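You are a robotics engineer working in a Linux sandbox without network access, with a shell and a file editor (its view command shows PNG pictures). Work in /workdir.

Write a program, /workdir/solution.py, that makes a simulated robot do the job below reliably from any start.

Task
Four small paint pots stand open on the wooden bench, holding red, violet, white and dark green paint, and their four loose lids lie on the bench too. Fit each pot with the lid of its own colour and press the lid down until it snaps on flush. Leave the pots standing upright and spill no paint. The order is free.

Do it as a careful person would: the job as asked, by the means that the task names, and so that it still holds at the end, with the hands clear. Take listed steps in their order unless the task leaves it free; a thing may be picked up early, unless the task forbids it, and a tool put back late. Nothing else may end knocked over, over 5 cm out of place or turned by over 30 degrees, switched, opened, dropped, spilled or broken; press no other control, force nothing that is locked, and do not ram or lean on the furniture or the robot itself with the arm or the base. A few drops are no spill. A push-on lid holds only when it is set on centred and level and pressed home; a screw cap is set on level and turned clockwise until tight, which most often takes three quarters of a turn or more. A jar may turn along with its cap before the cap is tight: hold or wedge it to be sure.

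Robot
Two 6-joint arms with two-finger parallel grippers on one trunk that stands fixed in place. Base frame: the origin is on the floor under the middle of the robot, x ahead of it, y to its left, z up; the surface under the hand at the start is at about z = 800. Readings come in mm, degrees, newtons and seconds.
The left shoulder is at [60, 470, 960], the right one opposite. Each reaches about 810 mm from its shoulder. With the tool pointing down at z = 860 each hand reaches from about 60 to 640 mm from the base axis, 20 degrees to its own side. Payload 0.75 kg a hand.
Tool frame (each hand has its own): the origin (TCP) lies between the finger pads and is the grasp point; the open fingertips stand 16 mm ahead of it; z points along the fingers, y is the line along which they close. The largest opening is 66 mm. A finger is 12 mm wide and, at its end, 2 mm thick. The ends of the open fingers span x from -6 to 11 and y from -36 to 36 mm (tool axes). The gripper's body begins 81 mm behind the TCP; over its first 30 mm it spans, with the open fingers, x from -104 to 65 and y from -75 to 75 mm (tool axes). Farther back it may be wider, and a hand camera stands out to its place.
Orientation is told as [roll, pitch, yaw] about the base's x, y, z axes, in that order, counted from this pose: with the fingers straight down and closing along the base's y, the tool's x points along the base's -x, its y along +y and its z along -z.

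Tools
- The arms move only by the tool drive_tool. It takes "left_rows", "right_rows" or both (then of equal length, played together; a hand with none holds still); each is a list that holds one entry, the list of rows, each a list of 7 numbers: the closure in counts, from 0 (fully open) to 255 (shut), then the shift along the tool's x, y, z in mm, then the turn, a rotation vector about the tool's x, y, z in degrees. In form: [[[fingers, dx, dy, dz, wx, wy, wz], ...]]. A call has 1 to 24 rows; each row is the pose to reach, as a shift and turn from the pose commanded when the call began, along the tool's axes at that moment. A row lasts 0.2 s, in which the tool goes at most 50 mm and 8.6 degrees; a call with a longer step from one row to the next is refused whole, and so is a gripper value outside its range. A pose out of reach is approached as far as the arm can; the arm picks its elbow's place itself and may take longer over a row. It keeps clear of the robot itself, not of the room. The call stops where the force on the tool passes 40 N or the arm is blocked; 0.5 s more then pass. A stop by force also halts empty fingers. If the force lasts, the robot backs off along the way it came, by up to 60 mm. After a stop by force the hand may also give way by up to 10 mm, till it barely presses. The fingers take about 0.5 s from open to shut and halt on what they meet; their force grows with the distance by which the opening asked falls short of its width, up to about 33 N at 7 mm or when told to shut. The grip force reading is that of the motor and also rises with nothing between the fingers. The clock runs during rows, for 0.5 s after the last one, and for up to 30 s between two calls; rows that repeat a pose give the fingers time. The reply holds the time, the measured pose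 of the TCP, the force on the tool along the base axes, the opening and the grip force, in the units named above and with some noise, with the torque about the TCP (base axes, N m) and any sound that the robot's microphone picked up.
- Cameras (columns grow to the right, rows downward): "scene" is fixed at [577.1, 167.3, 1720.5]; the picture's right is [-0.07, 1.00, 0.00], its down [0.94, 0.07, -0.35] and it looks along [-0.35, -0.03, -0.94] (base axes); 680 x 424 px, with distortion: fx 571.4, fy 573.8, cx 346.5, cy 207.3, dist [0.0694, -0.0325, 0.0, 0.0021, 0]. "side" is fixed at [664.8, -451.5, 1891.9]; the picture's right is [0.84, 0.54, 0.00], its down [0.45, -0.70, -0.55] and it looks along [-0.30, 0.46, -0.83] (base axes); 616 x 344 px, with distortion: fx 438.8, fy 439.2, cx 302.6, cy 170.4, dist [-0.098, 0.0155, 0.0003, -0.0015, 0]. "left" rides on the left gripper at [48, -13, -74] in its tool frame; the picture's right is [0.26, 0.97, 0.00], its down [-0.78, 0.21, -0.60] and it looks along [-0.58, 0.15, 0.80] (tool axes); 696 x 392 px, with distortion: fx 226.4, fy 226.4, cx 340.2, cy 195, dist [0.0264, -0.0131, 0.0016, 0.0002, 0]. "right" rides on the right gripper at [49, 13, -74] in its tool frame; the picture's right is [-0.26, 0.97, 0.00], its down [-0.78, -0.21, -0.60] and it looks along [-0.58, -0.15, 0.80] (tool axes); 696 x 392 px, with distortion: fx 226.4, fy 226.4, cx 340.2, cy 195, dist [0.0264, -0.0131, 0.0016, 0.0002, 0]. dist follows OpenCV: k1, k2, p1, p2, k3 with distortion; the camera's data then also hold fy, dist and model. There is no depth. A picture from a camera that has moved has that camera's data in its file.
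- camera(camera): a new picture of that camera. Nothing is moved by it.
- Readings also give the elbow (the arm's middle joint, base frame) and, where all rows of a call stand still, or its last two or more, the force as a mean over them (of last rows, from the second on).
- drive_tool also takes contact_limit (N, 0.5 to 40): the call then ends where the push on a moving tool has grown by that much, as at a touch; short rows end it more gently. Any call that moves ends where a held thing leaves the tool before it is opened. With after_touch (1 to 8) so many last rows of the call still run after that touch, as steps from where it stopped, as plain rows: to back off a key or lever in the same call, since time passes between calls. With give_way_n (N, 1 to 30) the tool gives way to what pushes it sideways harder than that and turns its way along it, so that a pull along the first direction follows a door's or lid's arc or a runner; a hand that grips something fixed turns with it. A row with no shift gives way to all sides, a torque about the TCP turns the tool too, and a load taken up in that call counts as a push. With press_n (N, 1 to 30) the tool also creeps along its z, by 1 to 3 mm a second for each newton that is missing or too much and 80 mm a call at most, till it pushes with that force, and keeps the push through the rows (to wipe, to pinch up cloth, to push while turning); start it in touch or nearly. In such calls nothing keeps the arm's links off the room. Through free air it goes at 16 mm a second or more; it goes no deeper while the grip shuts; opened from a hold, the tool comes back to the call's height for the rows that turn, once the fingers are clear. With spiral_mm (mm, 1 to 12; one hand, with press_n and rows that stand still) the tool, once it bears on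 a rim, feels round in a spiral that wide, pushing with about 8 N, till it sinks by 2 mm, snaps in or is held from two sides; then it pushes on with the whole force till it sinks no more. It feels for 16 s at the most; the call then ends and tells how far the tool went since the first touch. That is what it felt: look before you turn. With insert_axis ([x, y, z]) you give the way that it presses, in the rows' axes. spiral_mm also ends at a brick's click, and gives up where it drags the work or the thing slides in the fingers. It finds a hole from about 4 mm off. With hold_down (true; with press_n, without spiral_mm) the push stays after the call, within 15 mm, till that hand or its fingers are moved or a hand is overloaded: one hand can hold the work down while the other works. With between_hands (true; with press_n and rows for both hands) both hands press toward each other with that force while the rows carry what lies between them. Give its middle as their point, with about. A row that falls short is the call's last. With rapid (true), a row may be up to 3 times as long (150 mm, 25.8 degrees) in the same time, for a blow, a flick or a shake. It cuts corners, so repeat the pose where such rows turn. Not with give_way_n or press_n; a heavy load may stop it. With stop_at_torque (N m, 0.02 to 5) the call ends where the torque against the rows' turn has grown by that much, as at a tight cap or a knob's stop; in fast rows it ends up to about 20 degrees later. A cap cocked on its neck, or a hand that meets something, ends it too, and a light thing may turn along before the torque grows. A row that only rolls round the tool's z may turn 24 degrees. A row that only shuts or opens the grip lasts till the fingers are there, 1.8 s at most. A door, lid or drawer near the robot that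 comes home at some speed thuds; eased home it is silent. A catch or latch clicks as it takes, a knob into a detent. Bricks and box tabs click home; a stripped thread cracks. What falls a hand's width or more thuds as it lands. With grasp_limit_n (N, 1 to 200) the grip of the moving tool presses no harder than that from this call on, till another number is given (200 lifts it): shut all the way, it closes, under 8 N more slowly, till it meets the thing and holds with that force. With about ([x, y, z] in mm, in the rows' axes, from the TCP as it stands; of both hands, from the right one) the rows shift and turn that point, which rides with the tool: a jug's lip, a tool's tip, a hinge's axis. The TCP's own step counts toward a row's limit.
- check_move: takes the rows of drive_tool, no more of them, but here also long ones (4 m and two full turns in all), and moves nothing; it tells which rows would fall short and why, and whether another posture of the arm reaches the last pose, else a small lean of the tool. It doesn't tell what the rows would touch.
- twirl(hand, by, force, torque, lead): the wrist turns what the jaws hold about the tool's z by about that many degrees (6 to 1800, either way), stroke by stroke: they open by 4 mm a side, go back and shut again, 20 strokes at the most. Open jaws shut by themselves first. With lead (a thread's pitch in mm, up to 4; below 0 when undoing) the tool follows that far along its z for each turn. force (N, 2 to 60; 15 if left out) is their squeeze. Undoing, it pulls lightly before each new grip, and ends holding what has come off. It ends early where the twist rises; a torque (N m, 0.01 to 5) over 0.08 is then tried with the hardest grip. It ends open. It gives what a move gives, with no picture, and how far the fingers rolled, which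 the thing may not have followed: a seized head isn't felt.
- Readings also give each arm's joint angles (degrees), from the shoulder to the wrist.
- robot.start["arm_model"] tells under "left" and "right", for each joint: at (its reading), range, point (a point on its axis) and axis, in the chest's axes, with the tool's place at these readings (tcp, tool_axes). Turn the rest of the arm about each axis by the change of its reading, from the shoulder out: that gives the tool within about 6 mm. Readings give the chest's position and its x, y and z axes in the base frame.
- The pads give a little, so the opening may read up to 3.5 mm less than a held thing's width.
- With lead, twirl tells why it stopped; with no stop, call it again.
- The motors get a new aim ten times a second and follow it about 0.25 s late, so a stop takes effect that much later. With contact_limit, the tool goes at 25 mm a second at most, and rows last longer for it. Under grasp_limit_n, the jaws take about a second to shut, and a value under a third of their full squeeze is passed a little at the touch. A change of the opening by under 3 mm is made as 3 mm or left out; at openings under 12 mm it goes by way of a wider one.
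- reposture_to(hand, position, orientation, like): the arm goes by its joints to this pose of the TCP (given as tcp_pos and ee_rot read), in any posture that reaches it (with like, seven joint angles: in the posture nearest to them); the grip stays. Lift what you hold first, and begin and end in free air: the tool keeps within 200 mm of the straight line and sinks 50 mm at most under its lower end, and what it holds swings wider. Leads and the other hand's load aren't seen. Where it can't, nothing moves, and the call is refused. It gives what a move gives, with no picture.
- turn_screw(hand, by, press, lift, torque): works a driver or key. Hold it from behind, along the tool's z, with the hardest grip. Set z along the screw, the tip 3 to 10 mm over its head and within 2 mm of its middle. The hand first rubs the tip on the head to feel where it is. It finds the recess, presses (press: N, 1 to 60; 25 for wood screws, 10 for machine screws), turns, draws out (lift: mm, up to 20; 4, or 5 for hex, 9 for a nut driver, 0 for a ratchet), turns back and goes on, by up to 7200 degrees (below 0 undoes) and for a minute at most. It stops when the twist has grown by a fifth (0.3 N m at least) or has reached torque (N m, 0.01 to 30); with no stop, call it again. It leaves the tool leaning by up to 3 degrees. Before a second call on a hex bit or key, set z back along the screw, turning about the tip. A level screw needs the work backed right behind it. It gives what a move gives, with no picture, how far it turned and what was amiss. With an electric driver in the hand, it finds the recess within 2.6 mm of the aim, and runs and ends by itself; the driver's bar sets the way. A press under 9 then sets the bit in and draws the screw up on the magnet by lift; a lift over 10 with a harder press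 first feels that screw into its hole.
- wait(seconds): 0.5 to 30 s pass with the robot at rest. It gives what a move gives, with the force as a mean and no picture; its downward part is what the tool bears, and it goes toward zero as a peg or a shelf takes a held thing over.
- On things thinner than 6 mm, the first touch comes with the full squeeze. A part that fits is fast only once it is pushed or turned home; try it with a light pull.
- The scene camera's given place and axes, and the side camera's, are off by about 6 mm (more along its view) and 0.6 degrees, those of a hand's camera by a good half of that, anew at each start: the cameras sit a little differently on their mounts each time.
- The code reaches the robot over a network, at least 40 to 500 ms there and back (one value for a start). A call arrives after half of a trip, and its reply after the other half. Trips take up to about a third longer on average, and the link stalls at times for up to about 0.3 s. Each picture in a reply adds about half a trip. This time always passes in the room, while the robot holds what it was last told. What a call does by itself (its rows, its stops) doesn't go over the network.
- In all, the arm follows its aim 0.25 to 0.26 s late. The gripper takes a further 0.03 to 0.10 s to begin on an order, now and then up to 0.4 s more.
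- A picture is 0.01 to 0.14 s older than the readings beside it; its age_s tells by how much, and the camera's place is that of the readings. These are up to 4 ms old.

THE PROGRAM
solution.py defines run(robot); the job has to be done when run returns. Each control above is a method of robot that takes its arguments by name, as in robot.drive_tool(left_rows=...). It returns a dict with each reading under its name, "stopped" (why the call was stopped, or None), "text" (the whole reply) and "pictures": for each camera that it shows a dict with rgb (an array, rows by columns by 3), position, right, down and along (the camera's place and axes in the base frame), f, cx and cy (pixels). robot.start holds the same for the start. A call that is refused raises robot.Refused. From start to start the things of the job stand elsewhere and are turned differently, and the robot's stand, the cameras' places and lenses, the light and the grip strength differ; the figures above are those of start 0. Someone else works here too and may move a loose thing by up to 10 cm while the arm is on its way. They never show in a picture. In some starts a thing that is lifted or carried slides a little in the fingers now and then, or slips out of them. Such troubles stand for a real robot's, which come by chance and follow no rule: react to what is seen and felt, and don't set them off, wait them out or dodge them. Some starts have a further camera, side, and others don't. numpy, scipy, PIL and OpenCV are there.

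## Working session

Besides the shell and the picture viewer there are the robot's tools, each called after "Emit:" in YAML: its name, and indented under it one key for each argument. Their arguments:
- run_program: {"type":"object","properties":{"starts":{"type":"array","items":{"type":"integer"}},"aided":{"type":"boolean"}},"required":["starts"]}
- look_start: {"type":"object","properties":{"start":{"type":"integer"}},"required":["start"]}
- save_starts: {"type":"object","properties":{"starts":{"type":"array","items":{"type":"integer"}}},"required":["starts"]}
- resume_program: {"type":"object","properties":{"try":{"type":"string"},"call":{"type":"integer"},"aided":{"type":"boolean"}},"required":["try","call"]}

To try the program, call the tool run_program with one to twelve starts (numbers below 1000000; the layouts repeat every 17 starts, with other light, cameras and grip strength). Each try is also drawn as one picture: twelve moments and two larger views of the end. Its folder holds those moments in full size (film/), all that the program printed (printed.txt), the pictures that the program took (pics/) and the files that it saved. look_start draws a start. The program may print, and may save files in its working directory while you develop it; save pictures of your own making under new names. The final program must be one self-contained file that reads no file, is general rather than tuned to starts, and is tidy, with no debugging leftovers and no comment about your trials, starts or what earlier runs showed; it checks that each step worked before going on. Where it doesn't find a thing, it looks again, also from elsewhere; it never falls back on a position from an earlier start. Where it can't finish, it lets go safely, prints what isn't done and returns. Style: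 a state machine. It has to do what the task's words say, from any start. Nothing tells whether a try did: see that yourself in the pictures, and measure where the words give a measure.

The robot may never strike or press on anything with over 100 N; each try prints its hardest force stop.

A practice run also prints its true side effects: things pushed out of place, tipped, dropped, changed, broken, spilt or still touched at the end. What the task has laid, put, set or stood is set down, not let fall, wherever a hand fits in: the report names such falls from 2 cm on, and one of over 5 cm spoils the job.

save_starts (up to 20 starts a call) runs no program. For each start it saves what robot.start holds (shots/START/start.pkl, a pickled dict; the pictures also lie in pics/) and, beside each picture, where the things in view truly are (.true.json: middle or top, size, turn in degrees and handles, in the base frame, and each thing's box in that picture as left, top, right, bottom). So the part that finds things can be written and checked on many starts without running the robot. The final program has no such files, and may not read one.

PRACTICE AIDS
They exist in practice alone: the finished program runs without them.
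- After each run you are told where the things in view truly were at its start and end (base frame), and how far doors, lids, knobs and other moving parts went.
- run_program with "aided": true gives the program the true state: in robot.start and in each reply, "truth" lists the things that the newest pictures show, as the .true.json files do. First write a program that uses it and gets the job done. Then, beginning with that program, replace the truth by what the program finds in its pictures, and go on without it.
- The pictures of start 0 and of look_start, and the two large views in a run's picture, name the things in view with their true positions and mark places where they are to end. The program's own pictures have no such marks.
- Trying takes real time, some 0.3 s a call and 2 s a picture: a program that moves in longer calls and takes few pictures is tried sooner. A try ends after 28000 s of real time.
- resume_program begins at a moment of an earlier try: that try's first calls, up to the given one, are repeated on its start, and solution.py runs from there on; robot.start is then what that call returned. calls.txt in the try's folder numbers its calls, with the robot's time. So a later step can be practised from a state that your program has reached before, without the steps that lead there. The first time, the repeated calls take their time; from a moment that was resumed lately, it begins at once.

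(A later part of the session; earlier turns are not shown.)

```bash
cd /workdir; cat dev/standtest.py; echo ------; cat dev/standtruth.py; echo -----; cat dev/wrap.py; cat dev/mk.sh
```

```text
# ======== development: stand each lid on its edge beside a pot once
SRNG = np.random.default_rng(int(time.time() * 1000) % 2 ** 31)
STOOD = {}
_ways = Job.ways
Job.ways = lambda j, colour: [w for w in _ways(j, colour) if colour in STOOD or w.lean == 42]
def stand_station(j):
    a, pots = j.arm, list(j.bench.pots.values())
    for _ in range(3000):
        pot = pots[SRNG.integers(4)]; b = SRNG.uniform(0, 360); tilt = SRNG.choice([90, 90, 75, 65]); n = turn(0, 0, b) @ [1, 0, 0]
        wall = (carry(pot, outline(LID_RADIUS)[0]) - pot[:3, 3]) @ n
        d = wall.max() + (SRNG.uniform(4, 14) if tilt == 90 and SRNG.random() < 0.8 else SRNG.uniform(30, 60) if tilt == 90 else 1.5 + 27 * np.cos(np.radians(tilt)))
        centre = np.r_[pot[:2, 3] + n[:2] * d + SRNG.uniform(-12, 12) * np.array([-n[1], n[0]]), BENCH_Z + 27 * np.sin(np.radians(tilt)) + 3.5 * np.cos(np.radians(tilt))]
        R = turn(0, 0, b) @ turn(0, tilt, 0)
        lid = pose(centre + R[:, 2] * 3.5, R)
        if centre[0] > 505 or any(distance(lid, p) < 62 for p in j.bench.lids.values()): continue
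        rim = carry(lid, outline(LID_RADIUS)[0])
        if any(np.linalg.norm(rim[:, :2] - p[:2, 3], axis=1).min() < 33 for p in pots if p is not pot): continue
        if clutter(j.bench.surveys[a.hand], level_grid(around(lid, 20), BENCH_Z, 3.0)) > 0.5: continue
        tool = max((q @ inverse(a.grip) for q in quarters(lid)), key=lambda t: -t[2, 2])
        if tool[2, 2] > -0.55 or clearance(tool, pots) < 4: continue
        q = a.joints_for(tool)
        if q is not None and q[2] > 40 and abs(q[3]) < 70 and abs(q[5]) < 140: return q, lid, b, tilt
def stand(j):
    a = j.arm; r = stand_station(j); STOOD[j.colour] = r
    if r is None: print('   NO STAND'); return j.put_down
    q, lid, b, tilt = r; a.face = None
    a.travel(a.raised(q, 60)); a.move([a.raised(q, 8)], 6); a.reach(a.tool_at(a.raised(q, 2))); a.settle(a.raised(q, -2))
    lid = a.tool @ a.grip
    a.let_go(); a.move([a.raised(a.joints, h) for h in (10, 25, 50)], 10); a.rise()
    STOOD[j.colour] = flat_pose(*(lid[:3, 3] - 3.5 * lid[:3, 2]), b)
    print('   STAND', j.colour, STOOD[j.colour][:3, 3], 'bearing', round(b), 'tilt', tilt)
    LOG.append(dict(kind='stand', n=a.robot.n, colour=j.colour, place=STOOD[j.colour], hand=a.hand, tilt=tilt))
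    return j.choose
_bring = Job.bring
def bring(j): return _bring(j) if j.colour in STOOD else stand(j)
Job.bring = bring
_put = Job.put_down
def put_down(j): return _put(j) if j.colour in STOOD or j.arm.face is None else stand(j)
Job.put_down = put_down
def after_search(j, r, m):
    for c in COLOURS:
        if j.bench.is_adrift(c): t = TRUTH.get(c + ' pot lid', {}); print('   FELL', c, t.get('centre'), 'tilt', t.get('tilt'), 'found', c in j.bench.lids)
trace(Job, 'search', after=after_search)
------


# ======== development: the detector is told where the lid was stood
def find_upright(views, area, things):
    j = JOB[0]; p = STOOD[j.colour]; t = TRUTH[j.colour + ' pot lid']
    close = len(views) < 5
    LOG.append(dict(kind='upright', n=j.robot.n, close=close, area=area, things=things, npots=4, place=p, truth=dict(TRUTH), colour=j.colour, views=[{k: x for k, x in v.__dict__.items() if k not in ('looks', 'spots', 'grey')} for v in views]))
    if p is None: return 0.0, None
    near = min(COLOURS, key=lambda c: distance(j.bench.pots[c], p))
    c = np.array(t['centre']) + np.r_[j.bench.pots[near][:2, 3] - TRUTH[near + ' paint pot']['centre'][:2], 0]
    p = flat_pose(c[0], c[1], BENCH_Z + 27, yaw_of(p))
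    if not close: p = nudged(p, [*SRNG.normal(0, 4, 2), 0, 0, 0, SRNG.normal(0, 8)])
    print('    upright', close, p[:3, 3], t['tilt'])
    return 1 / min(np.linalg.norm(v.pose[:3, 3] - p[:3, 3]) for v in views), p
-----


# ======== development wrapper
import pickle, sys, time, traceback
np.set_printoptions(precision=2, suppress=True, linewidth=220)
import builtins, io, re
TRACE = io.StringIO()
def print(*a, **k): builtins.print(*a, file=TRACE)
LOG = []; TRUTH = {}; JOB = [None]; LIKE = []
class Spy:
    def __init__(s, r): s.r = r; s.start = r.start; s.Refused = r.Refused; s.n = 0; s.take(r.start)
    def take(s, rep):
        for t in rep.get('truth') or []: TRUTH[t['name']] = t
    def __getattr__(s, name):
        f = getattr(s.r, name)
        def g(**k):
            rep = f(**k); s.n += 1; s.take(rep)
            if name != 'camera': s.last = rep
            if rep.get('stopped'): print('      STOP', s.n, rep['stopped'])
            for l in rep['text'].splitlines():
                if 'heard' in l: print('      ', l)
            return rep
        return g
def truth(c):
    l, p = TRUTH.get(f'{c} pot lid'), TRUTH.get(f'{c} paint pot')
    return '' if not (l and p) else f"T {np.array(l['centre'][:2]) - p['centre'][:2]} z {l['centre'][2]} tilt {l.get('tilt')} dyaw {square_angle(l['yaw'] - p['yaw'])} pot {p['centre']} {p.get('tilt')}"
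def trace(cls, name, before=None, after=None):
    f = cls[name] if isinstance(cls, dict) else getattr(cls, name)
    def g(self, *a, **k):
        m = before and before(self, *a)
        r = f(self, *a, **k)
        after and after(self, r, m, *a)
        return r
    g.__name__ = name
    if isinstance(cls, dict): cls[name] = g
    else: setattr(cls, name, g)
def lidstate(a):
    j = JOB[0]
    if a.grip is None or j.station is None: return ''
    g = pose_gap(j.station.lid, a.tool @ a.grip); d = pose_gap(np.eye(4), inverse(planned_grip(j.plan.lean)) @ a.grip)
    return f'lid-goal {g} grip {d.round(1)}'
STATES = 'prepare choose search drag topple find_lid grasp find_pot bring turn_over set_on press regrip release check recover put_down finish'.split()
def on_state(j, n):
    STATE[0] = n
    print(f'[{j.robot.n}] {n}', j.colour, j.arm.hand, j.plan and (j.plan.lean, round(float(j.plan.cost), 1), 'RELAY' * j.plan.relay), '' if j.station is None or n not in ('grasp', 'set_on') else f'c{j.station.cost:.1f} q{j.station.joints.round()}')
STATE = [None]
for n in STATES: trace(Job, n, before=lambda j, n=n: on_state(j, n))
def on_look(a, v, m):
    j = JOB[0]; st = sys._getframe(2).f_code.co_name
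    LOG.append(dict(kind='look', n=a.robot.n, hand=a.hand, state=STATE[0], colour=j.colour, view={k: x for k, x in v.__dict__.items() if k not in ('looks', 'spots', 'grey')}, grip=a.grip, grip0=m, opening=a.opening, values=a.calibration.values.copy(), shift=a.calibration.shift,
                    goal=j.station and j.station.lid, pot=j.pot, lean=j.plan and j.plan.lean, truth=dict(TRUTH)))
    if st != 'tour' and sys._getframe(3).f_code.co_name != 'tour': print(f'    look {a.robot.n}', lidstate(a), f'w{a.opening}', LIKE, truth(j.colour) if STATE[0] in ('set_on', 'press', 'regrip', 'check') else '')
    LIKE.clear()
trace(Arm, 'look', before=lambda a: a.grip, after=on_look)
def on_bear(a, r, m, posture, force=0):
    F = np.array(a.robot.last[a.hand + '_contact_force'])
    LOG.append(dict(kind='bear', n=a.robot.n, hand=a.hand, posture=posture, force=force, aim=a.aim, joints=a.joints, edges=a.edges.copy(), F=F, M=a.robot.last[a.hand + '_moment']))
    print(f'    bear {force} F{F} moved {pose_gap(a.tool_at(posture), a.tool)[:3]} dq {a.joints - posture}')
trace(Arm, 'bear', after=on_bear); trace(Arm, 'settle', after=on_bear)
trace(Arm, 'send', after=lambda a, r, m, *x: LOG.append(dict(kind='send', n=a.robot.n, ok=r, hand=a.hand, aim=a.aim, joints=a.joints, held=a.grip is not None, w=a.opening)))
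trace(LidFace, 'fit', after=lambda f, r, m, *x: LIKE.append(round(float(r[1]), 2)))
def on_recognise(faces, r, m, view, guess, reach):
    print('    recognise', LIKE, None if r[0] is None else pose_gap(guess, r[1])); LIKE.clear()
trace(globals(), 'recognise', after=on_recognise)
def on_measure(views, r, m, place, *a):
    print('    measure', None if r is None else f'{r[:3, 3]} gap {pose_gap(place, r)}')
trace(globals(), 'measure_pot', after=on_measure); trace(globals(), 'measure_lid', after=lambda v, r, m, place: (on_measure(v, r[0], m, place), print('      share', round(r[1], 2))))
trace(globals(), 'is_underside', after=lambda v, r, m, *a: r and print('      UNDERSIDE'))
def on_line(a, r, m, goal):
    print(f'    line_up {a.robot.n - m} calls', pose_gap(goal, a.tool_at(a.landing(a.joints, goal)) @ a.grip), 'gap', ((a.tool @ a.grip) - goal)[2, 3].round(1))
trace(Arm, 'line_up', before=lambda a, g: a.robot.n, after=on_line)
trace(Arm, 'reach', before=lambda a, g: a.robot.n, after=lambda a, r, m, goal: print(f'    reach {a.hand} {a.robot.n - m} calls', pose_gap(goal, a.tool), a.joints.round()))
def on_note(b, r, m, sightings):
    if STATE[0] in ('prepare', 'search'):
        print('     seen', ' '.join(f'{s.shape.name[:3]}{len(s.shape.name)}/{str(s.colour)[:3]}{s.place[:2, 3].astype(int).tolist()}{s.score:.2f}' for s in sightings))
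        print('     pots', {c[:3]: p[:2, 3].astype(int).tolist() for c, p in b.pots.items()}, 'lids', {c[:3]: p[:3, 3].astype(int).tolist() for c, p in b.lids.items()})
trace(Bench, 'note', after=on_note)
trace(Calibration, 'move_by', after=lambda c, r, m, shift: print('     shift', shift))
trace(Bench, 'bare_station', after=lambda b, r, m, *a: print('     bare', r and (r.lid[:2, 3], round(r.cost, 1)), a[3].arm.hand, a[3].lean))
def run(robot):
    spy = Spy(robot); JOB[0] = Job(spy); t = time.time()
    try: JOB[0].run()
    except Exception: traceback.print_exc(file=TRACE)
    finally:
        print('calls', spy.n, 'real', round(time.time() - t), {k: v for k, v in JOB[0].count.items() if k in ('setback', 'search') or k[0] in ('pick', 'relay')})
        pickle.dump(dict(start=robot.start, log=LOG), open('log2.pkl', 'wb'))
        open('trace.txt', 'w').write(TRACE.getvalue())
        lines = TRACE.getvalue().splitlines()
        builtins.print(sum('sits flush' in l for l in lines), 'flush;', '; '.join(l.strip()[:70] for l in lines if re.match(r'[a-z_]+: |Not |Traceback', l))[-700:])
#!/bin/sh
cd /workdir; cat src/*.py "$@" > solution.py; python3 -c "import ast;ast.parse(open('solution.py').read())"
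```

```bash
cd /workdir; cat src/a_geom.py src/b_cam.py
```

```text
"""Fit four paint pots with their own lids and press each lid home.

Lengths are in mm, angles in degrees, forces in N; a pose is a 4 x 4 matrix in the base frame.
"""
from collections import Counter
from copy import copy
from dataclasses import dataclass, replace
from itertools import product

import cv2
import numpy as np
from scipy import ndimage
from scipy.spatial.transform import Rotation

COLOURS = ("red", "violet", "white", "dark green")
HANDS = ("left", "right")

# The bench and the things on it. Pots and lids are rounded squares (superellipses).
BENCH_Z = 800.0
BENCH_AREA = (230.0, 650.0, -520.0, 560.0)  # x and y range in which things are looked for
SQUARENESS = 3.3
LID_RADIUS, LID_HEIGHT = 26.9, 7.0
POT_RADIUS, POT_HEIGHT = 24.4, 59.6
LID_OVERLAP = 3.6  # how far a closed lid reaches down over the rim

# The gripper, in the tool's frame.
TIP_Z = 16.0
FULL_OPENING = 66.0
SHUT = 255
FINGER = ((16, -5, 7, 3), (0, -9, 11, 10), (-20, -16, 17, 19), (-45, -24, 24, 27), (-62, -28, 28, 30))  # z, x from, x to, thickness
BODY = (((-25, 25), (-78, 78), (-110, -70)), ((35, 66), (-32, 32), (-100, -55)), ((-104, -25), (-28, 28), (-125, -75)))

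UP = np.array([0.0, 0.0, 1.0])
TOOL_DOWN = np.diag([-1.0, 1.0, -1.0])


# ---------------------------------------------------------------- geometry

def turn(*vector):
    """Rotation matrix of a rotation vector."""
    return Rotation.from_rotvec(vector, degrees=True).as_matrix()


def turn_vector(matrix):
    return Rotation.from_matrix(matrix).as_rotvec(degrees=True)


def pose(position=(0, 0, 0), rotation=np.eye(3)):
    matrix = np.eye(4)
    matrix[:3, :3], matrix[:3, 3] = rotation, position
    return matrix


def flat_pose(x, y, z, yaw):
    return pose((x, y, z), turn(0, 0, yaw))


def shifted(matrix, shift):
    return pose(shift) @ matrix


def inverse(matrix):
    return np.linalg.inv(matrix)


def nudged(matrix, values):
    """A pose shifted and turned along its own axes."""
    return matrix @ pose(values[:3], turn(*values[3:6]))


def quarters(matrix):
    """A pose turned about its own z in the four ways that leave a square as it is."""
    return [nudged(matrix, [0, 0, 0, 0, 0, angle]) for angle in (0, 90, 180, 270)]


def carry(matrix, points):
    """Points given in a pose's frame, told in the frame of that pose."""
    return points @ matrix[:3, :3].T + matrix[:3, 3]


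def pose_gap(start, goal):
    """Shift and turn (base axes) that lead from one pose to another."""
    return np.r_[goal[:3, 3] - start[:3, 3], turn_vector(goal[:3, :3] @ start[:3, :3].T)]


def distance(first, second):
    """How far two poses lie apart, seen from above."""
    return np.linalg.norm(first[:2, 3] - second[:2, 3])


def yaw_of(matrix):
    return np.degrees(np.arctan2(matrix[1, 0], matrix[0, 0]))


def tilt_of(matrix):
    return np.degrees(np.arccos(np.clip(matrix[2, 2], -1, 1)))


def square_angle(angle):
    """An angle reduced to -45..45: a square looks the same every quarter turn."""
    return (angle + 45) % 90 - 45


def attitude(azimuth, lean):
    """Tool rotation: fingers down, leaning about their closing line towards the azimuth."""
    return turn(0, 0, azimuth) @ turn(0, -lean, 0) @ TOOL_DOWN


def azimuth_of(tool):
    return np.degrees(np.arctan2(-tool[0, 1], tool[1, 1]))


def outline(radius, count=96):
    """Points and outward normals of a rounded square in the plane z = 0."""
    angle = (np.arange(count) + 0.5) * 2 * np.pi / count
    way = np.stack([np.cos(angle), np.sin(angle), 0 * angle], 1)
    points = radius * way / (np.abs(way) ** SQUARENESS).sum(1, keepdims=True) ** (1 / SQUARENESS)
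    normals = np.sign(way) * np.abs(way) ** (SQUARENESS - 1)
    return points, normals / np.linalg.norm(normals, axis=1, keepdims=True)


def finger_points(side, opening):
    """Points on one finger (side 1 or -1) in the tool's frame."""
    return np.array([(x, side * (opening / 2 + y), z)
                     for z, x0, x1, thickness in FINGER for x in (x0, (x0 + x1) / 2, x1) for y in (0, thickness)], float)


def hand_points(opening):
    """Points all over the gripper, in the tool's frame."""
    boxes = [point for box in BODY for point in product(*(np.linspace(low, high, 2 + (high - low) // 15) for low, high in box))]
    return np.vstack([boxes, finger_points(1, opening), finger_points(-1, opening)])


OPEN_HAND, SHUT_HAND = hand_points(FULL_OPENING), hand_points(0.0)


def robust_fit(residuals, start, spread, scale, rounds, weights=1.0, step=1e-3):
    """Gauss-Newton fit with Cauchy weights and a prior of the given spread about zero."""
    values = np.array(start, float)
    spread = np.asarray(spread, float)
    for _ in range(rounds):
        now = residuals(values)
        slopes = np.stack([residuals(values + way) - residuals(values - way) for way in np.eye(len(values)) * step], 1) / (2 * step)
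        weighted = slopes * (weights / (scale ** 2 + now ** 2))[:, None]
        values -= np.linalg.solve(weighted.T @ slopes + np.diag(spread ** -2), weighted.T @ now + values / spread ** 2)
    return values


# ---------------------------------------------------------------- kinematics

class Chain:
    """The six moving joints of an arm: base, shoulder, elbow, forearm roll, wrist pitch, wrist roll."""

    MOVING = [0, 1, 3, 4, 5, 6]

    def __init__(self, start, hand):
        model = start["arm_model"][hand]
        chest = pose(start["chest position"], np.transpose(start["chest axes"]))
        axes = np.array(model["axis"])[self.MOVING] @ chest[:3, :3].T
        self.axes = axes / np.linalg.norm(axes, axis=1, keepdims=True)
        self.points = carry(chest, np.array(model["point"])[self.MOVING])
        self.origin = np.array(model["at"])[self.MOVING]
        self.limits = np.array(model["range"])[self.MOVING].T
        tool = chest @ pose(model["tcp"], np.transpose(model["tool_axes"]))
        self.tool = pose(tool[:3, 3], turn(*turn_vector(tool[:3, :3])))
        self.skews = [np.cross(np.eye(3), axis) for axis in self.axes]

    def forward(self, joints):
        """Tool pose and Jacobian (per degree) for one set of joint angles or a stack of them."""
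        angles = np.radians(np.asarray(joints) - self.origin)
        frame = np.broadcast_to(np.eye(4), angles.shape[:-1] + (4, 4))
        axes, points = [], []
        for k, skew in enumerate(self.skews):
            axes.append(frame[..., :3, :3] @ self.axes[k])
            points.append(frame[..., :3, :3] @ self.points[k] + frame[..., :3, 3])
            angle = angles[..., k, None, None]
            link = np.zeros(frame.shape)
            link[..., :3, :3] = np.eye(3) + np.sin(angle) * skew + (1 - np.cos(angle)) * (skew @ skew)
            link[..., :3, 3] = self.points[k] - link[..., :3, :3] @ self.points[k]
            link[..., 3, 3] = 1
            frame = frame @ link
        tool = frame @ self.tool
        axes = np.stack(axes, -2)
        levers = np.cross(axes, tool[..., None, :3, 3] - np.stack(points, -2)) * np.pi / 180
        return tool, np.concatenate([levers, axes], -1).swapaxes(-1, -2)

    def approach(self, goal, guess):
        """Joint angles near the guess that bring the tool nearest to the goal, and by how much it misses."""
        joints = np.array(guess, float)
        for _ in range(30):
            tool, jacobian = self.forward(joints)
            gap = pose_gap(tool, goal)
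            miss = np.abs(gap).max()
            if miss < 1e-3:
                break
            step = np.linalg.solve(jacobian.T @ jacobian + min(1e-2, 1e-2 * miss) * np.eye(6), jacobian.T @ gap)
            joints += step * min(1.0, 25 / np.abs(step).max())
        return joints, miss


# ---------------------------------------------------------------- pictures

class View:
    """A picture with its lens and the pose of its camera."""

    def __init__(self, picture):
        self.rgb = np.ascontiguousarray(picture["rgb"], dtype=np.uint8)
        self.grey = self.rgb.astype(np.float32).mean(2)
        axes = np.transpose([picture["right"], picture["down"], picture["along"]])
        self.pose = pose(picture["position"], turn(*turn_vector(axes)))
        self.focus = np.array([picture["f"], picture.get("fy", picture["f"])])
        self.centre = np.array([picture["cx"], picture["cy"]])
        self.distortion = np.array(picture.get("dist", [0.0] * 5), float)
        self.free = np.ones(self.rgb.shape[:2], np.uint8)  # where the gripper does not block the view

    def pixels(self, local):
        """Where points given in the camera's frame appear."""
        depth = np.maximum(local[..., 2], 1.0)
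        x, y = local[..., 0] / depth, local[..., 1] / depth
        r2 = np.minimum(x * x + y * y, 4.0)
        k1, k2, p1, p2, k3 = self.distortion
        gain = 1 + r2 * (k1 + r2 * (k2 + r2 * k3))
        bent = [x * gain + 2 * p1 * x * y + p2 * (r2 + 2 * x * x), y * gain + p1 * (r2 + 2 * y * y) + 2 * p2 * x * y]
        return np.stack(bent, -1) * self.focus + self.centre

    def project(self, points):
        return self.pixels(carry(inverse(self.pose), points))

    def rays(self, pixels):
        """Unit rays through pixels, in the camera's frame."""
        lens = np.array([[self.focus[0], 0, self.centre[0]], [0, self.focus[1], self.centre[1]], [0, 0, 1]])
        flat = cv2.undistortPoints(np.reshape(pixels, (-1, 1, 2)).astype(float), lens, self.distortion).reshape(-1, 2)
        rays = np.c_[flat, np.ones(len(flat))]
        return rays / np.linalg.norm(rays, axis=1, keepdims=True)

    def hidden_by(self, solids, margin):
        """Mask of the pixels that convex solids (corner points in the camera's frame) cover."""
        mask = np.zeros(self.free.shape, np.uint8)
        for corners in solids:
            cv2.fillConvexPoly(mask, cv2.convexHull(np.rint(self.pixels(corners)).astype(np.int32)), 1)
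        return cv2.dilate(mask, np.ones((2 * margin + 1,) * 2, np.uint8))


def sample(image, pixels):
    """Image values at a grid of pixel positions; zero outside the image."""
    pixels = np.clip(pixels, -5000, 5000).astype(np.float32)
    return cv2.remap(image, pixels[..., 0], pixels[..., 1], cv2.INTER_LINEAR)


class Calibration:
    """Finds how the tool and its camera truly stand, from features that the hand's pictures share.

    The unknowns are the offset of each joint, its sag under the arm's weight, the camera's seat on the
    gripper and the height of the bench. Features on the bench must meet there; others must have rays that meet.
    """

    SPREAD = np.array([0.01, 1.5, 1.5, 3, 3, 3] + [0.01, 0.5, 0.5, 0.5, 0.5, 0.01] + [0.4] * 3 + [4] * 3 + [3.0])
    PARTNERS = 8
    MATCHES_PER_PAIR = 120
    LEAST_GAIN = 0.12

    def __init__(self, chain, seat):
        self.chain = chain
        self.read_seat = seat
        self.values = np.zeros(len(self.SPREAD))
        self.shift = np.zeros(3)  # along the bench, which a hand's own pictures cannot tell
        self.views = []
        self.pairs = np.zeros((0, 2), int)
        self.rays = np.zeros((0, 2, 3))
        self.detector = cv2.SIFT_create(1500, contrastThreshold=0.012, edgeThreshold=8)

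    def joint_error(self, joints, values):
        weight_lever = self.chain.forward(joints)[1][..., 2, :] / 7
        return values[:6] + values[6:12] * weight_lever

    def tool(self, joints, values=None):
        """True pose of the tool at joint readings, with the bench at BENCH_Z."""
        values = self.values if values is None else values
        return shifted(self.chain.forward(joints + self.joint_error(joints, values))[0], self.shift + values[18] * UP)

    def joints_for(self, tool, guess):
        """Joint readings at which the tool truly has a pose, or None."""
        true_joints, miss = self.chain.approach(shifted(tool, -self.shift - self.values[18] * UP), guess)
        if miss > 0.01:
            return None
        joints = true_joints
        for _ in range(3):
            joints = true_joints - self.joint_error(joints, self.values)
        return joints

    def seat(self, values=None):
        values = self.values if values is None else values
        return pose(values[15:18], turn(*values[12:15])) @ self.read_seat

    def add(self, view):
        """Match a new view with the earlier ones that stand nearest and with a few others."""
        spots, looks = self.detector.detectAndCompute(cv2.cvtColor(view.rgb, cv2.COLOR_RGB2GRAY), view.free)
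        small = [k for k, spot in enumerate(spots) if spot.size < 12]
        if len(small) < 10:
            return
        view.spots = view.rays(np.array([spots[k].pt for k in small]) - 0.25)  # SIFT tells a quarter pixel too much
        view.looks = np.sqrt(looks[small] / looks[small].sum(1, keepdims=True))
        order = np.argsort([np.linalg.norm(pose_gap(view.pose, old.pose) * [1, 1, 1, 2, 2, 2]) for old in self.views])
        picks = np.unique(np.geomspace(1, max(len(order), 1), self.PARTNERS).astype(int)) - 1
        for k in order if len(order) <= self.PARTNERS else order[picks]:
            old = self.views[k]
            likeness = view.looks @ old.looks.T
            best = likeness.argmax(1)
            second, first = np.sqrt(np.maximum(2 - 2 * np.partition(likeness, -2, 1)[:, -2:], 1e-9)).T
            moved = np.linalg.norm(view.spots - old.spots[best], axis=1) > 0.01
            good = np.flatnonzero((likeness.argmax(0)[best] == np.arange(len(best))) & (first < 0.75 * second) & moved)
            good = good[np.argsort(first[good])][:self.MATCHES_PER_PAIR]
            self.pairs = np.r_[self.pairs, np.tile([len(self.views), k], (len(good), 1))]
            self.rays = np.r_[self.rays, np.stack([view.spots[good], old.spots[best[good]]], 1)]
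        self.views.append(view)

    def lines(self, values, which):
        """Origins and directions of both rays of the chosen matches."""
        cameras = (self.tool(np.array([view.joints for view in self.views]), values) @ self.seat(values))[self.pairs[which]]
        return cameras[..., :3, 3], np.einsum("npij,npj->npi", cameras[..., :3, :3], self.rays[which])

    def misses(self, values, which):
        """By how many pixels the rays of matches pass each other."""
        origins, ways = self.lines(values, which)
        across = np.cross((origins[:, 1] - origins[:, 0])[:, None], ways)
        return (across[:, 0] * ways[:, 1]).sum(1) / np.sqrt((across ** 2).sum((1, 2)) + 1e-3) * self.views[0].focus[0]

    def crossings(self, values, which):
        """Where the rays of matches cross, and by how many pixels a millimetre of height shows there."""
        origins, ways = self.lines(values, which)
        across = np.cross(ways[:, 0], ways[:, 1])
        parallax = np.linalg.norm(across, axis=1) + 1e-9
        lengths = (np.cross(origins[:, 1] - origins[:, 0], ways[:, 1]) * across).sum(1) / parallax ** 2
        points = origins[:, 0] + ways[:, 0] * lengths[:, None]
        return points, self.views[0].focus[0] * parallax / np.maximum(lengths, 50) / np.sqrt(2)

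    def fit(self, scale, with_bench=True):
        """Improve the unknowns with the matches that agree to about so many pixels."""
        meeting = np.flatnonzero(np.abs(self.misses(self.values, slice(None))) < 6 * scale)
        points, gain = self.crossings(self.values, meeting)
        low = with_bench & (gain > self.LEAST_GAIN) & (np.abs(points[:, 2] - BENCH_Z) < 2.5)

        def residuals(values):
            heights = self.crossings(values, meeting[low])[0][:, 2] - BENCH_Z
            return np.r_[self.misses(values, meeting), heights * gain[low]]

        self.values = robust_fit(residuals, self.values, self.SPREAD, scale, rounds=3)
        self.place(self.views)

    def place(self, views):
        for view in views:
            view.pose = self.tool(view.joints) @ self.seat()

    def move_by(self, shift):
        self.shift = self.shift + shift
        self.place(self.views)

    def bench_height(self):
        """Height of the lowest crowded level among the matched features."""
        points, gain = self.crossings(self.values, np.abs(self.misses(self.values, slice(None))) < 0.6)
        x, _, z = points.T
        heights = z[(gain > self.LEAST_GAIN) & (np.abs(z - BENCH_Z) < 30) & (x > BENCH_AREA[0] + 70)]
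        if len(heights) < 20:
            return None
        crowd = (np.abs(heights[:, None] - heights) < 1.0).sum(1)
        level = heights[crowd >= 0.3 * crowd.max()].min()
        for _ in range(3):
            level = np.median(heights[np.abs(heights - level) < 2.0])
        return level

    def solve(self):
        """Fit the unknowns afresh. False if the pictures do not bear the result out."""
        if len(self.pairs) < 200:
            return False
        self.values = np.zeros(len(self.SPREAD))
        for scale in (4, 2, 1, 0.4):
            self.fit(scale, with_bench=False)
        height = self.bench_height()
        if height is None:
            return False
        self.values[18] += BENCH_Z - height
        self.fit(0.3)
        return np.mean(np.abs(self.misses(self.values, slice(None))) < 0.5) > 0.4

    def improve(self, views):
        """Take in new views, but for those with the arm nearly straight, where its readings are poor."""
        for view in views:
            if view.joints[2] > 33:
                self.add(view)
        self.fit(0.3)
        self.place(views)
```

```bash
cd /workdir; cat src/c_see.py
```

```text
# ---------------------------------------------------------------- outlines

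def contrast(shade):
    """Matrix that keeps differences in colour and only a share of those in brightness."""
    return np.eye(3) - (1 - shade) / 3


def find_edges(view, points, reach, shade):
    """The strongest edge within reach of each point of a closed outline: its pixel, the normal and a weight.

    Colours are counted from the one inside the outline, so light and shadow on the thing itself change only the brightness.
    """
    pixels = view.project(points)
    along = np.roll(pixels, -1, 0) - np.roll(pixels, 1, 0)
    normals = along[:, ::-1] * [1, -1] / (np.linalg.norm(along, axis=1, keepdims=True) + 1e-9)
    steps = np.arange(-reach - 2, reach + 2.1, 0.25)
    grid = pixels[:, None] + steps[:, None] * normals[:, None]
    inside = colours_at(view, np.array([part * points + (1 - part) * points.mean(0) for part in (0.6, 0.7, 0.8, 0.9)]))
    own = np.median(inside, 0) + 9 if len(inside) else np.ones(3)
    colours = sample(view.rgb.astype(np.float32), grid) * own.mean() / own
    colours *= 90 / (colours.mean((1, 2), keepdims=True) + 8)
    profiles = ndimage.gaussian_filter1d(colours @ contrast(shade), 1.0, axis=0, mode="wrap")
    slopes = np.linalg.norm(ndimage.gaussian_filter1d(profiles, 2.5, axis=1, order=1, mode="nearest"), axis=2) * 4
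    peaks = (slopes >= np.roll(slopes, 1, 1)) & (slopes > np.roll(slopes, -1, 1)) & (np.abs(steps) <= reach)
    best = np.argmax(peaks * slopes * np.exp(-0.5 * (steps / reach) ** 2), 1).clip(1, len(steps) - 2)
    before, top, after = (slopes[np.arange(len(points)), best + k] for k in (-1, 0, 1))
    offsets = steps[best] + 0.125 * (after - before) / np.maximum(2 * top - before - after, 1e-6)
    seen = peaks.any(1) & (sample(view.free, grid).min(1) > 0)
    return pixels + np.where(seen, offsets, 0)[:, None] * normals, normals, seen * top / np.hypot(top, 3.0)


def fit_outline(views, shape, start, spread):
    """Pose of a shape whose outline meets the edges in the views, and the share that does in each."""
    rim = outline(shape.radius, 160)[0]
    values = np.zeros(6)
    for reach in (6, 3, 2, 2):
        edges = [find_edges(view, carry(nudged(start, values), rim), reach, shape.shade) for view in views]

        def gaps(values):
            points = carry(nudged(start, values), rim)
            return np.array([((view.project(points) - pixels) * normals).sum(1) for view, (pixels, normals, _) in zip(views, edges)])

        weights = np.array([weight for *_, weight in edges])
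        values = robust_fit(lambda v: gaps(v).ravel(), values, spread, reach / 5, 3, weights.ravel() ** 2 / 4)
    return nudged(start, values), ((np.abs(gaps(values)) < 1.0) * weights).mean(1)


# ---------------------------------------------------------------- finding things

@dataclass(frozen=True)
class Shape:
    """The top outline of a kind of thing."""
    name: str
    radius: float
    height: float
    shade: float  # how much its contrast in brightness counts when it is measured


LOOSE_LID = Shape("lid", LID_RADIUS, BENCH_Z + LID_HEIGHT, 1.0)
OPEN_POT = Shape("pot", POT_RADIUS, BENCH_Z + POT_HEIGHT, 0.0)
LIDDED_POT = Shape("lidded pot", LID_RADIUS, BENCH_Z + POT_HEIGHT + LID_HEIGHT - LID_OVERLAP, 1.0)

# Tints (log of red and of blue over green), counted from the tint of the bench.
TINTS = {"red": (0.95, 0.2), "violet": (-0.11, 0.68), "white": (-0.28, 0.24), "dark green": (-0.9, 0.07)}
WOOD_TINT = 0.2  # bare wood stays within this
# The same for the lit part of a lid's top, and the log of its brightness over the bench's.
LID_PAINTS = {"red": (0.79, 0.2, -0.6), "violet": (-0.11, 0.6, -0.5), "white": (-0.26, 0.27, 0.2), "dark green": (-0.69, 0.09, -0.9)}

# How far a fit may shift and turn a thing that stands on the bench; seen from close by, its size tells its distance.
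LEVEL = [9, 9, 0.2, 0.01, 0.01, 9]
LEVEL_CLOSE = [9, 9, 0.5, 0.2, 0.2, 9]


@dataclass
class Sighting:
    shape: Shape
    colour: str  # None for a tint that is none of the paints
    place: np.ndarray
    score: float


def level_grid(area, height, step=1.0):
    x, y = np.meshgrid(np.arange(area[0], area[1], step), np.arange(area[2], area[3], step), indexing="ij")
    return np.stack([x, y, np.full(x.shape, height)], -1)


def edge_map(views, grid):
    """Directions of the edges in colour (as complex numbers of twice the angle) on a level grid."""
    edges, cover = np.zeros(grid.shape[:2], complex), np.zeros(grid.shape[:2])
    for view in views:
        pixels = view.project(grid)
        flat = cv2.GaussianBlur(np.log(sample(view.rgb.astype(np.float32), pixels) + 8) @ contrast(0.1), (0, 0), 1.3)
        along_x, along_y = np.gradient(flat, axis=(0, 1))
        sight = view.pose[:3, 3] - grid
        sharpness = np.minimum(view.focus[0] * sight[..., 2] / (sight ** 2).sum(-1), 1.0) ** 2
        weight = cv2.erode(sample(view.free, pixels), np.ones((7, 7), np.uint8)) * sharpness
        edges += weight * ((along_x + 1j * along_y) ** 2).sum(-1) / ((along_x ** 2 + along_y ** 2).sum(-1) + 0.015 ** 2)
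        cover += weight
    return edges / (cover + 0.15)


def outline_peaks(views, shape, area, least_score=0.42):
    """Poses at which the views show the outline of a shape, the clearest first, each with its score."""
    margin = 34
    grid = level_grid(np.add(area, [-margin, margin, -margin, margin]), shape.height)
    edges = edge_map(views, grid)
    parts = edges.real.astype(np.float32), edges.imag.astype(np.float32)
    rim, normals = outline(shape.radius, 360)
    yaws, scores = np.arange(-45, 45, 7.5), []
    for yaw in yaws:
        x, y, _ = np.rint(rim @ turn(0, 0, yaw).T).astype(int).T + margin
        template = np.zeros((2 * margin + 1,) * 2, complex)
        np.add.at(template, (x, y), ((normals[:, 0] + 1j * normals[:, 1]) * np.exp(1j * np.radians(yaw))) ** 2 / len(rim))
        scores.append(sum(cv2.filter2D(part, -1, kernel.astype(np.float32)) for part, kernel in zip(parts, (template.real, template.imag))))
    inner = np.s_[margin:-margin, margin:-margin]
    best, turns = np.max(scores, 0)[inner], np.argmax(scores, 0)[inner]
    peaks = np.argwhere((best == ndimage.maximum_filter(best, 41)) & (best > least_score))
    found = [(flat_pose(*grid[inner][i, j], yaws[turns[i, j]]), best[i, j]) for i, j in peaks]
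    return sorted(found, key=lambda peak: -peak[1])


def tint(colour):
    logs = np.log(colour + 8.0)
    return logs[..., [0, 2]] - logs[..., [1]]


def colours_at(view, points):
    pixels = view.project(points.reshape(1, -1, 3))
    return sample(view.rgb, pixels)[sample(view.free, pixels) > 0].astype(float)


def bench_colour(view):
    wood = colours_at(view, level_grid((300, 530, -400, 500), BENCH_Z, 8.0))
    return np.median(wood, 0) if len(wood) > 20 else None


def tint_of(views, place):
    """Tint within an outline, counted from the bench's; darker pixels are preferred, as they do not glare."""
    inside = carry(place, level_grid((-14, 15, -14, 15), 0.0, 2.0))
    tints = []
    for view in views:
        seen, wood = colours_at(view, inside), bench_colour(view)
        if len(seen) > 80 and wood is not None:
            tints.append(tint(np.percentile(seen, 35, 0)) - tint(wood))
    return np.median(tints, 0) if tints else np.zeros(2)


def find_things(views, area):
    """The lids and pots that the views show in an area."""
    peaks = [(shape, place, score) for shape in (OPEN_POT, LIDDED_POT, LOOSE_LID) for place, score in outline_peaks(views, shape, area)]
    # The top of a lid on a pot can pass for a rim, and the paint in a pot for a lid on the bench.
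    precedence = {LIDDED_POT: 0.28, OPEN_POT: 0.2, LOOSE_LID: 0.0}
    peaks.sort(key=lambda peak: -peak[2] - precedence[peak[0]])
    found = []
    for shape, place, score in peaks:
        seen = tint_of(views, place)
        if np.linalg.norm(seen) > WOOD_TINT and all(distance(place, other.place) > 42 for other in found):
            colour = min(TINTS, key=lambda name: np.linalg.norm(seen - TINTS[name]))
            found.append(Sighting(shape, colour if np.linalg.norm(seen - TINTS[colour]) < np.linalg.norm(seen) else None, place, score))
    return found


def around(place, reach):
    x, y = np.rint(place[:2, 3])
    return x - reach, x + reach, y - reach, y + reach


def on_bench(lid):
    return lid[2, 3] < BENCH_Z + POT_HEIGHT / 2


def lies_flat(lid):
    return lid[2, 3] < LOOSE_LID.height + 3 and tilt_of(lid) < 3


def in_sight(view, place, radius):
    """The share of an outline that lies in a view and is not hidden by the hand."""
    return sample(view.free, view.project(carry(place, outline(radius + 3, 32)[0]))[None]).mean()


def measure_pot(views, place, least_sight=0.5):
    """Exact pose of an open pot's rim near a guess, or None unless every view that should show it does."""
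    views = [view for view in views if in_sight(view, place, POT_RADIUS) > least_sight]
    if not views:
        return None
    place = fit_outline(views, OPEN_POT, place, LEVEL)[0]
    agreed = all(outline_peaks([view], OPEN_POT, around(place, 2), 0.52 * in_sight(view, place, POT_RADIUS)) for view in views)
    return place if agreed else None


def measure_lid(view, place):
    """Exact pose of a level lid near a guess, turned as nearly like the guess as it can be, and the share of
    its outline that is seen; or None and 0. It may lie on top of another lid, or of a rim."""
    fits = []
    for rise in (0.0, 4.5):
        shape = replace(LOOSE_LID, height=(LOOSE_LID if on_bench(place) else LIDDED_POT).height + rise)
        for peak, _ in outline_peaks([view], shape, around(place, 10), least_score=0.35):
            start = min(quarters(peak), key=lambda turned: abs(pose_gap(place, turned)[5]))
            lid, shares = fit_outline([view], shape, start, LEVEL_CLOSE)
            fits.append((shares[0] - 0.02 * rise, lid, shares[0]))
    return max(fits, key=lambda fit: fit[0], default=(0, None, 0))[1:]


def is_underside(view, lid, suspected):
    """A lid's top is plain paint with a few chips; its underside is mottled all over, though glare may hide some of that."""
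    pixels = view.project(carry(lid, level_grid((-19, 19, -19, 19), 0.0, 0.6)))
    shades = cv2.GaussianBlur(np.log(sample(view.grey, pixels) + 8), (0, 0), 1.0)
    return np.mean(np.abs(shades - ndimage.median_filter(shades, 15)) > 0.1) > (0.19 if suspected else 0.27)


def paint_of(view, lid, colours):
    """Which of some colours a lid's top has, seen from close by and perhaps half in the hand's shadow."""
    seen, wood = colours_at(view, carry(lid, level_grid((-20, 21, -20, 21), 0.0, 2.0))), bench_colour(view)
    if len(seen) < 80 or wood is None:
        return None
    paint = np.percentile(seen, 65, 0)
    looks = np.r_[tint(paint) - tint(wood), np.log((paint.mean() + 8) / (wood.mean() + 8))]
    return min(colours, key=lambda colour: np.linalg.norm((looks - LID_PAINTS[colour]) * [1, 1, 0.25]))


class LidFace:
    """The pattern on a lid's top, by which the lid is followed between the fingers in any light."""

    STEP = 0.6

    def __init__(self, view, place):
        self.grid = self.level(LID_RADIUS + 1, LID_RADIUS + 1)
        pattern, seen = self.pattern(view, place, self.grid)
        self.inside = seen & ((np.abs(self.grid / (LID_RADIUS - 1.8)) ** SQUARENESS).sum(-1) < 1)
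        self.known = pattern * self.inside[..., None]

    def level(self, reach_x, reach_y):
        x, y = (self.STEP * (np.rint(reach / self.STEP) + 0.5) for reach in (reach_x, reach_y))
        return level_grid((-x + self.STEP / 2, x, -y + self.STEP / 2, y), 0.0, self.STEP)

    @staticmethod
    def pattern(view, place, grid):
        """Slopes of brightness in the plane of a lid, strong ones all alike, and where that plane is seen."""
        pixels = view.project(carry(place, grid))
        slopes = np.stack(np.gradient(cv2.GaussianBlur(np.log(sample(view.grey, pixels) + 8), (0, 0), 1.0)), -1)
        seen = sample(view.free, pixels) > 0
        return slopes / np.sqrt((slopes ** 2).sum(-1, keepdims=True) + 0.04 ** 2) * seen[..., None], seen

    def search(self, view, planes, reach_x, reach_y):
        """The best match within some reach of any of the given poses, in their planes."""
        wide = self.level(LID_RADIUS + 1 + reach_x, LID_RADIUS + 1 + reach_y)
        middle = (np.array(wide.shape[:2]) - self.grid.shape[:2]) / 2
        matches = []
        for plane in planes:
            scores = cv2.matchTemplate(self.pattern(view, plane, wide)[0], self.known, cv2.TM_CCORR)
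            shift = (np.unravel_index(scores.argmax(), scores.shape) - middle) * self.STEP
            matches.append((scores.max(), nudged(plane, [*shift, 0, 0, 0, 0])))
        return max(matches, key=lambda match: match[0])[1]

    def fit(self, view, guess):
        """Exact pose of the pattern near a guess, and how alike it is there (1 at most)."""
        def found(values):
            return self.pattern(view, nudged(guess, values), self.grid)[0][self.inside].ravel()

        known = self.known[self.inside]
        weights = np.repeat((known ** 2).sum(1), 2) / 30
        values = robust_fit(lambda v: found(v) - known.ravel(), np.zeros(6), [3, 3, 3, 2, 5, 5], 0.3, 9, weights, step=0.25)
        best = found(values)
        return nudged(guess, values), best @ known.ravel() / (np.linalg.norm(best) * np.linalg.norm(known) + 1e-9)

    def find_held(self, view, guess):
        """Pose of a lid between the fingers, where it can slide along its x and z and tip about its y; or None."""
        planes = [nudged(guess, [0, 0, depth, 0, tip, 0]) for depth, tip in product(range(-8, 9, 2), range(-36, 37, 4))]
        starts = guess, self.search(view, planes, 18, 4)
        place, likeness = max((self.fit(view, start) for start in starts), key=lambda match: match[1])
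        return place if likeness > 0.25 else None


def recognise(faces, view, guess, reach):
    """Which of a lid's four quarter turns shows within some reach of a guess, and its pose; or None twice."""
    tilts = (0, 0), (7, 0), (-7, 0), (0, 7), (0, -7)
    planes = [nudged(guess, [0, 0, depth, *tilt, yaw]) for depth, tilt, yaw in product(np.linspace(-0.7, 0.7, 7) * reach, tilts, (-6, 0, 6))]
    matches = [(face, *face.fit(view, face.search(view, planes, reach, reach))) for face in faces]
    *_, (_, _, second), (face, place, best) = sorted(matches, key=lambda match: match[2])
    return (face, place) if 2 * best - second > 0.47 else (None, None)


def solidity(views, grid):
    """For each point of a grid, the share of the views in which something other than bare wood shows there."""
    hits, cover = np.zeros((2, *grid.shape[:2]))
    for view in views:
        wood = bench_colour(view)
        if wood is not None:
            odd = np.linalg.norm(tint(cv2.GaussianBlur(view.rgb, (0, 0), 0.8)) - tint(wood), axis=2) > WOOD_TINT
            pixels = view.project(grid)
            weight = sample(view.free, pixels) * np.minimum(view.focus[0] / np.linalg.norm(view.pose[:3, 3] - grid, axis=2), 1) ** 2
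            hits += weight * sample(cv2.morphologyEx(odd.astype(np.float32), cv2.MORPH_CLOSE, np.ones((5, 5))), pixels)
            cover += weight
    return hits / (cover + 0.1)


def find_upright(views, area, things):
    """What looks most like a lid on its edge, apart from some known things: its score and a level pose with y along its width."""
    return 0.0, None


def clutter(surveys, points):
    """The share of some points on the bench that is not bare wood, in the last survey that shows them; else all of it."""
    for views in reversed(surveys):
        shares = []
        for view in views:
            seen, wood = colours_at(view, points), bench_colour(view)
            if len(seen) > 0.7 * points[..., 0].size and wood is not None:
                shares.append(np.mean(np.linalg.norm(tint(seen) - tint(wood), axis=1) > WOOD_TINT))
        if shares:
            return np.median(shares)
    return 1.0
```

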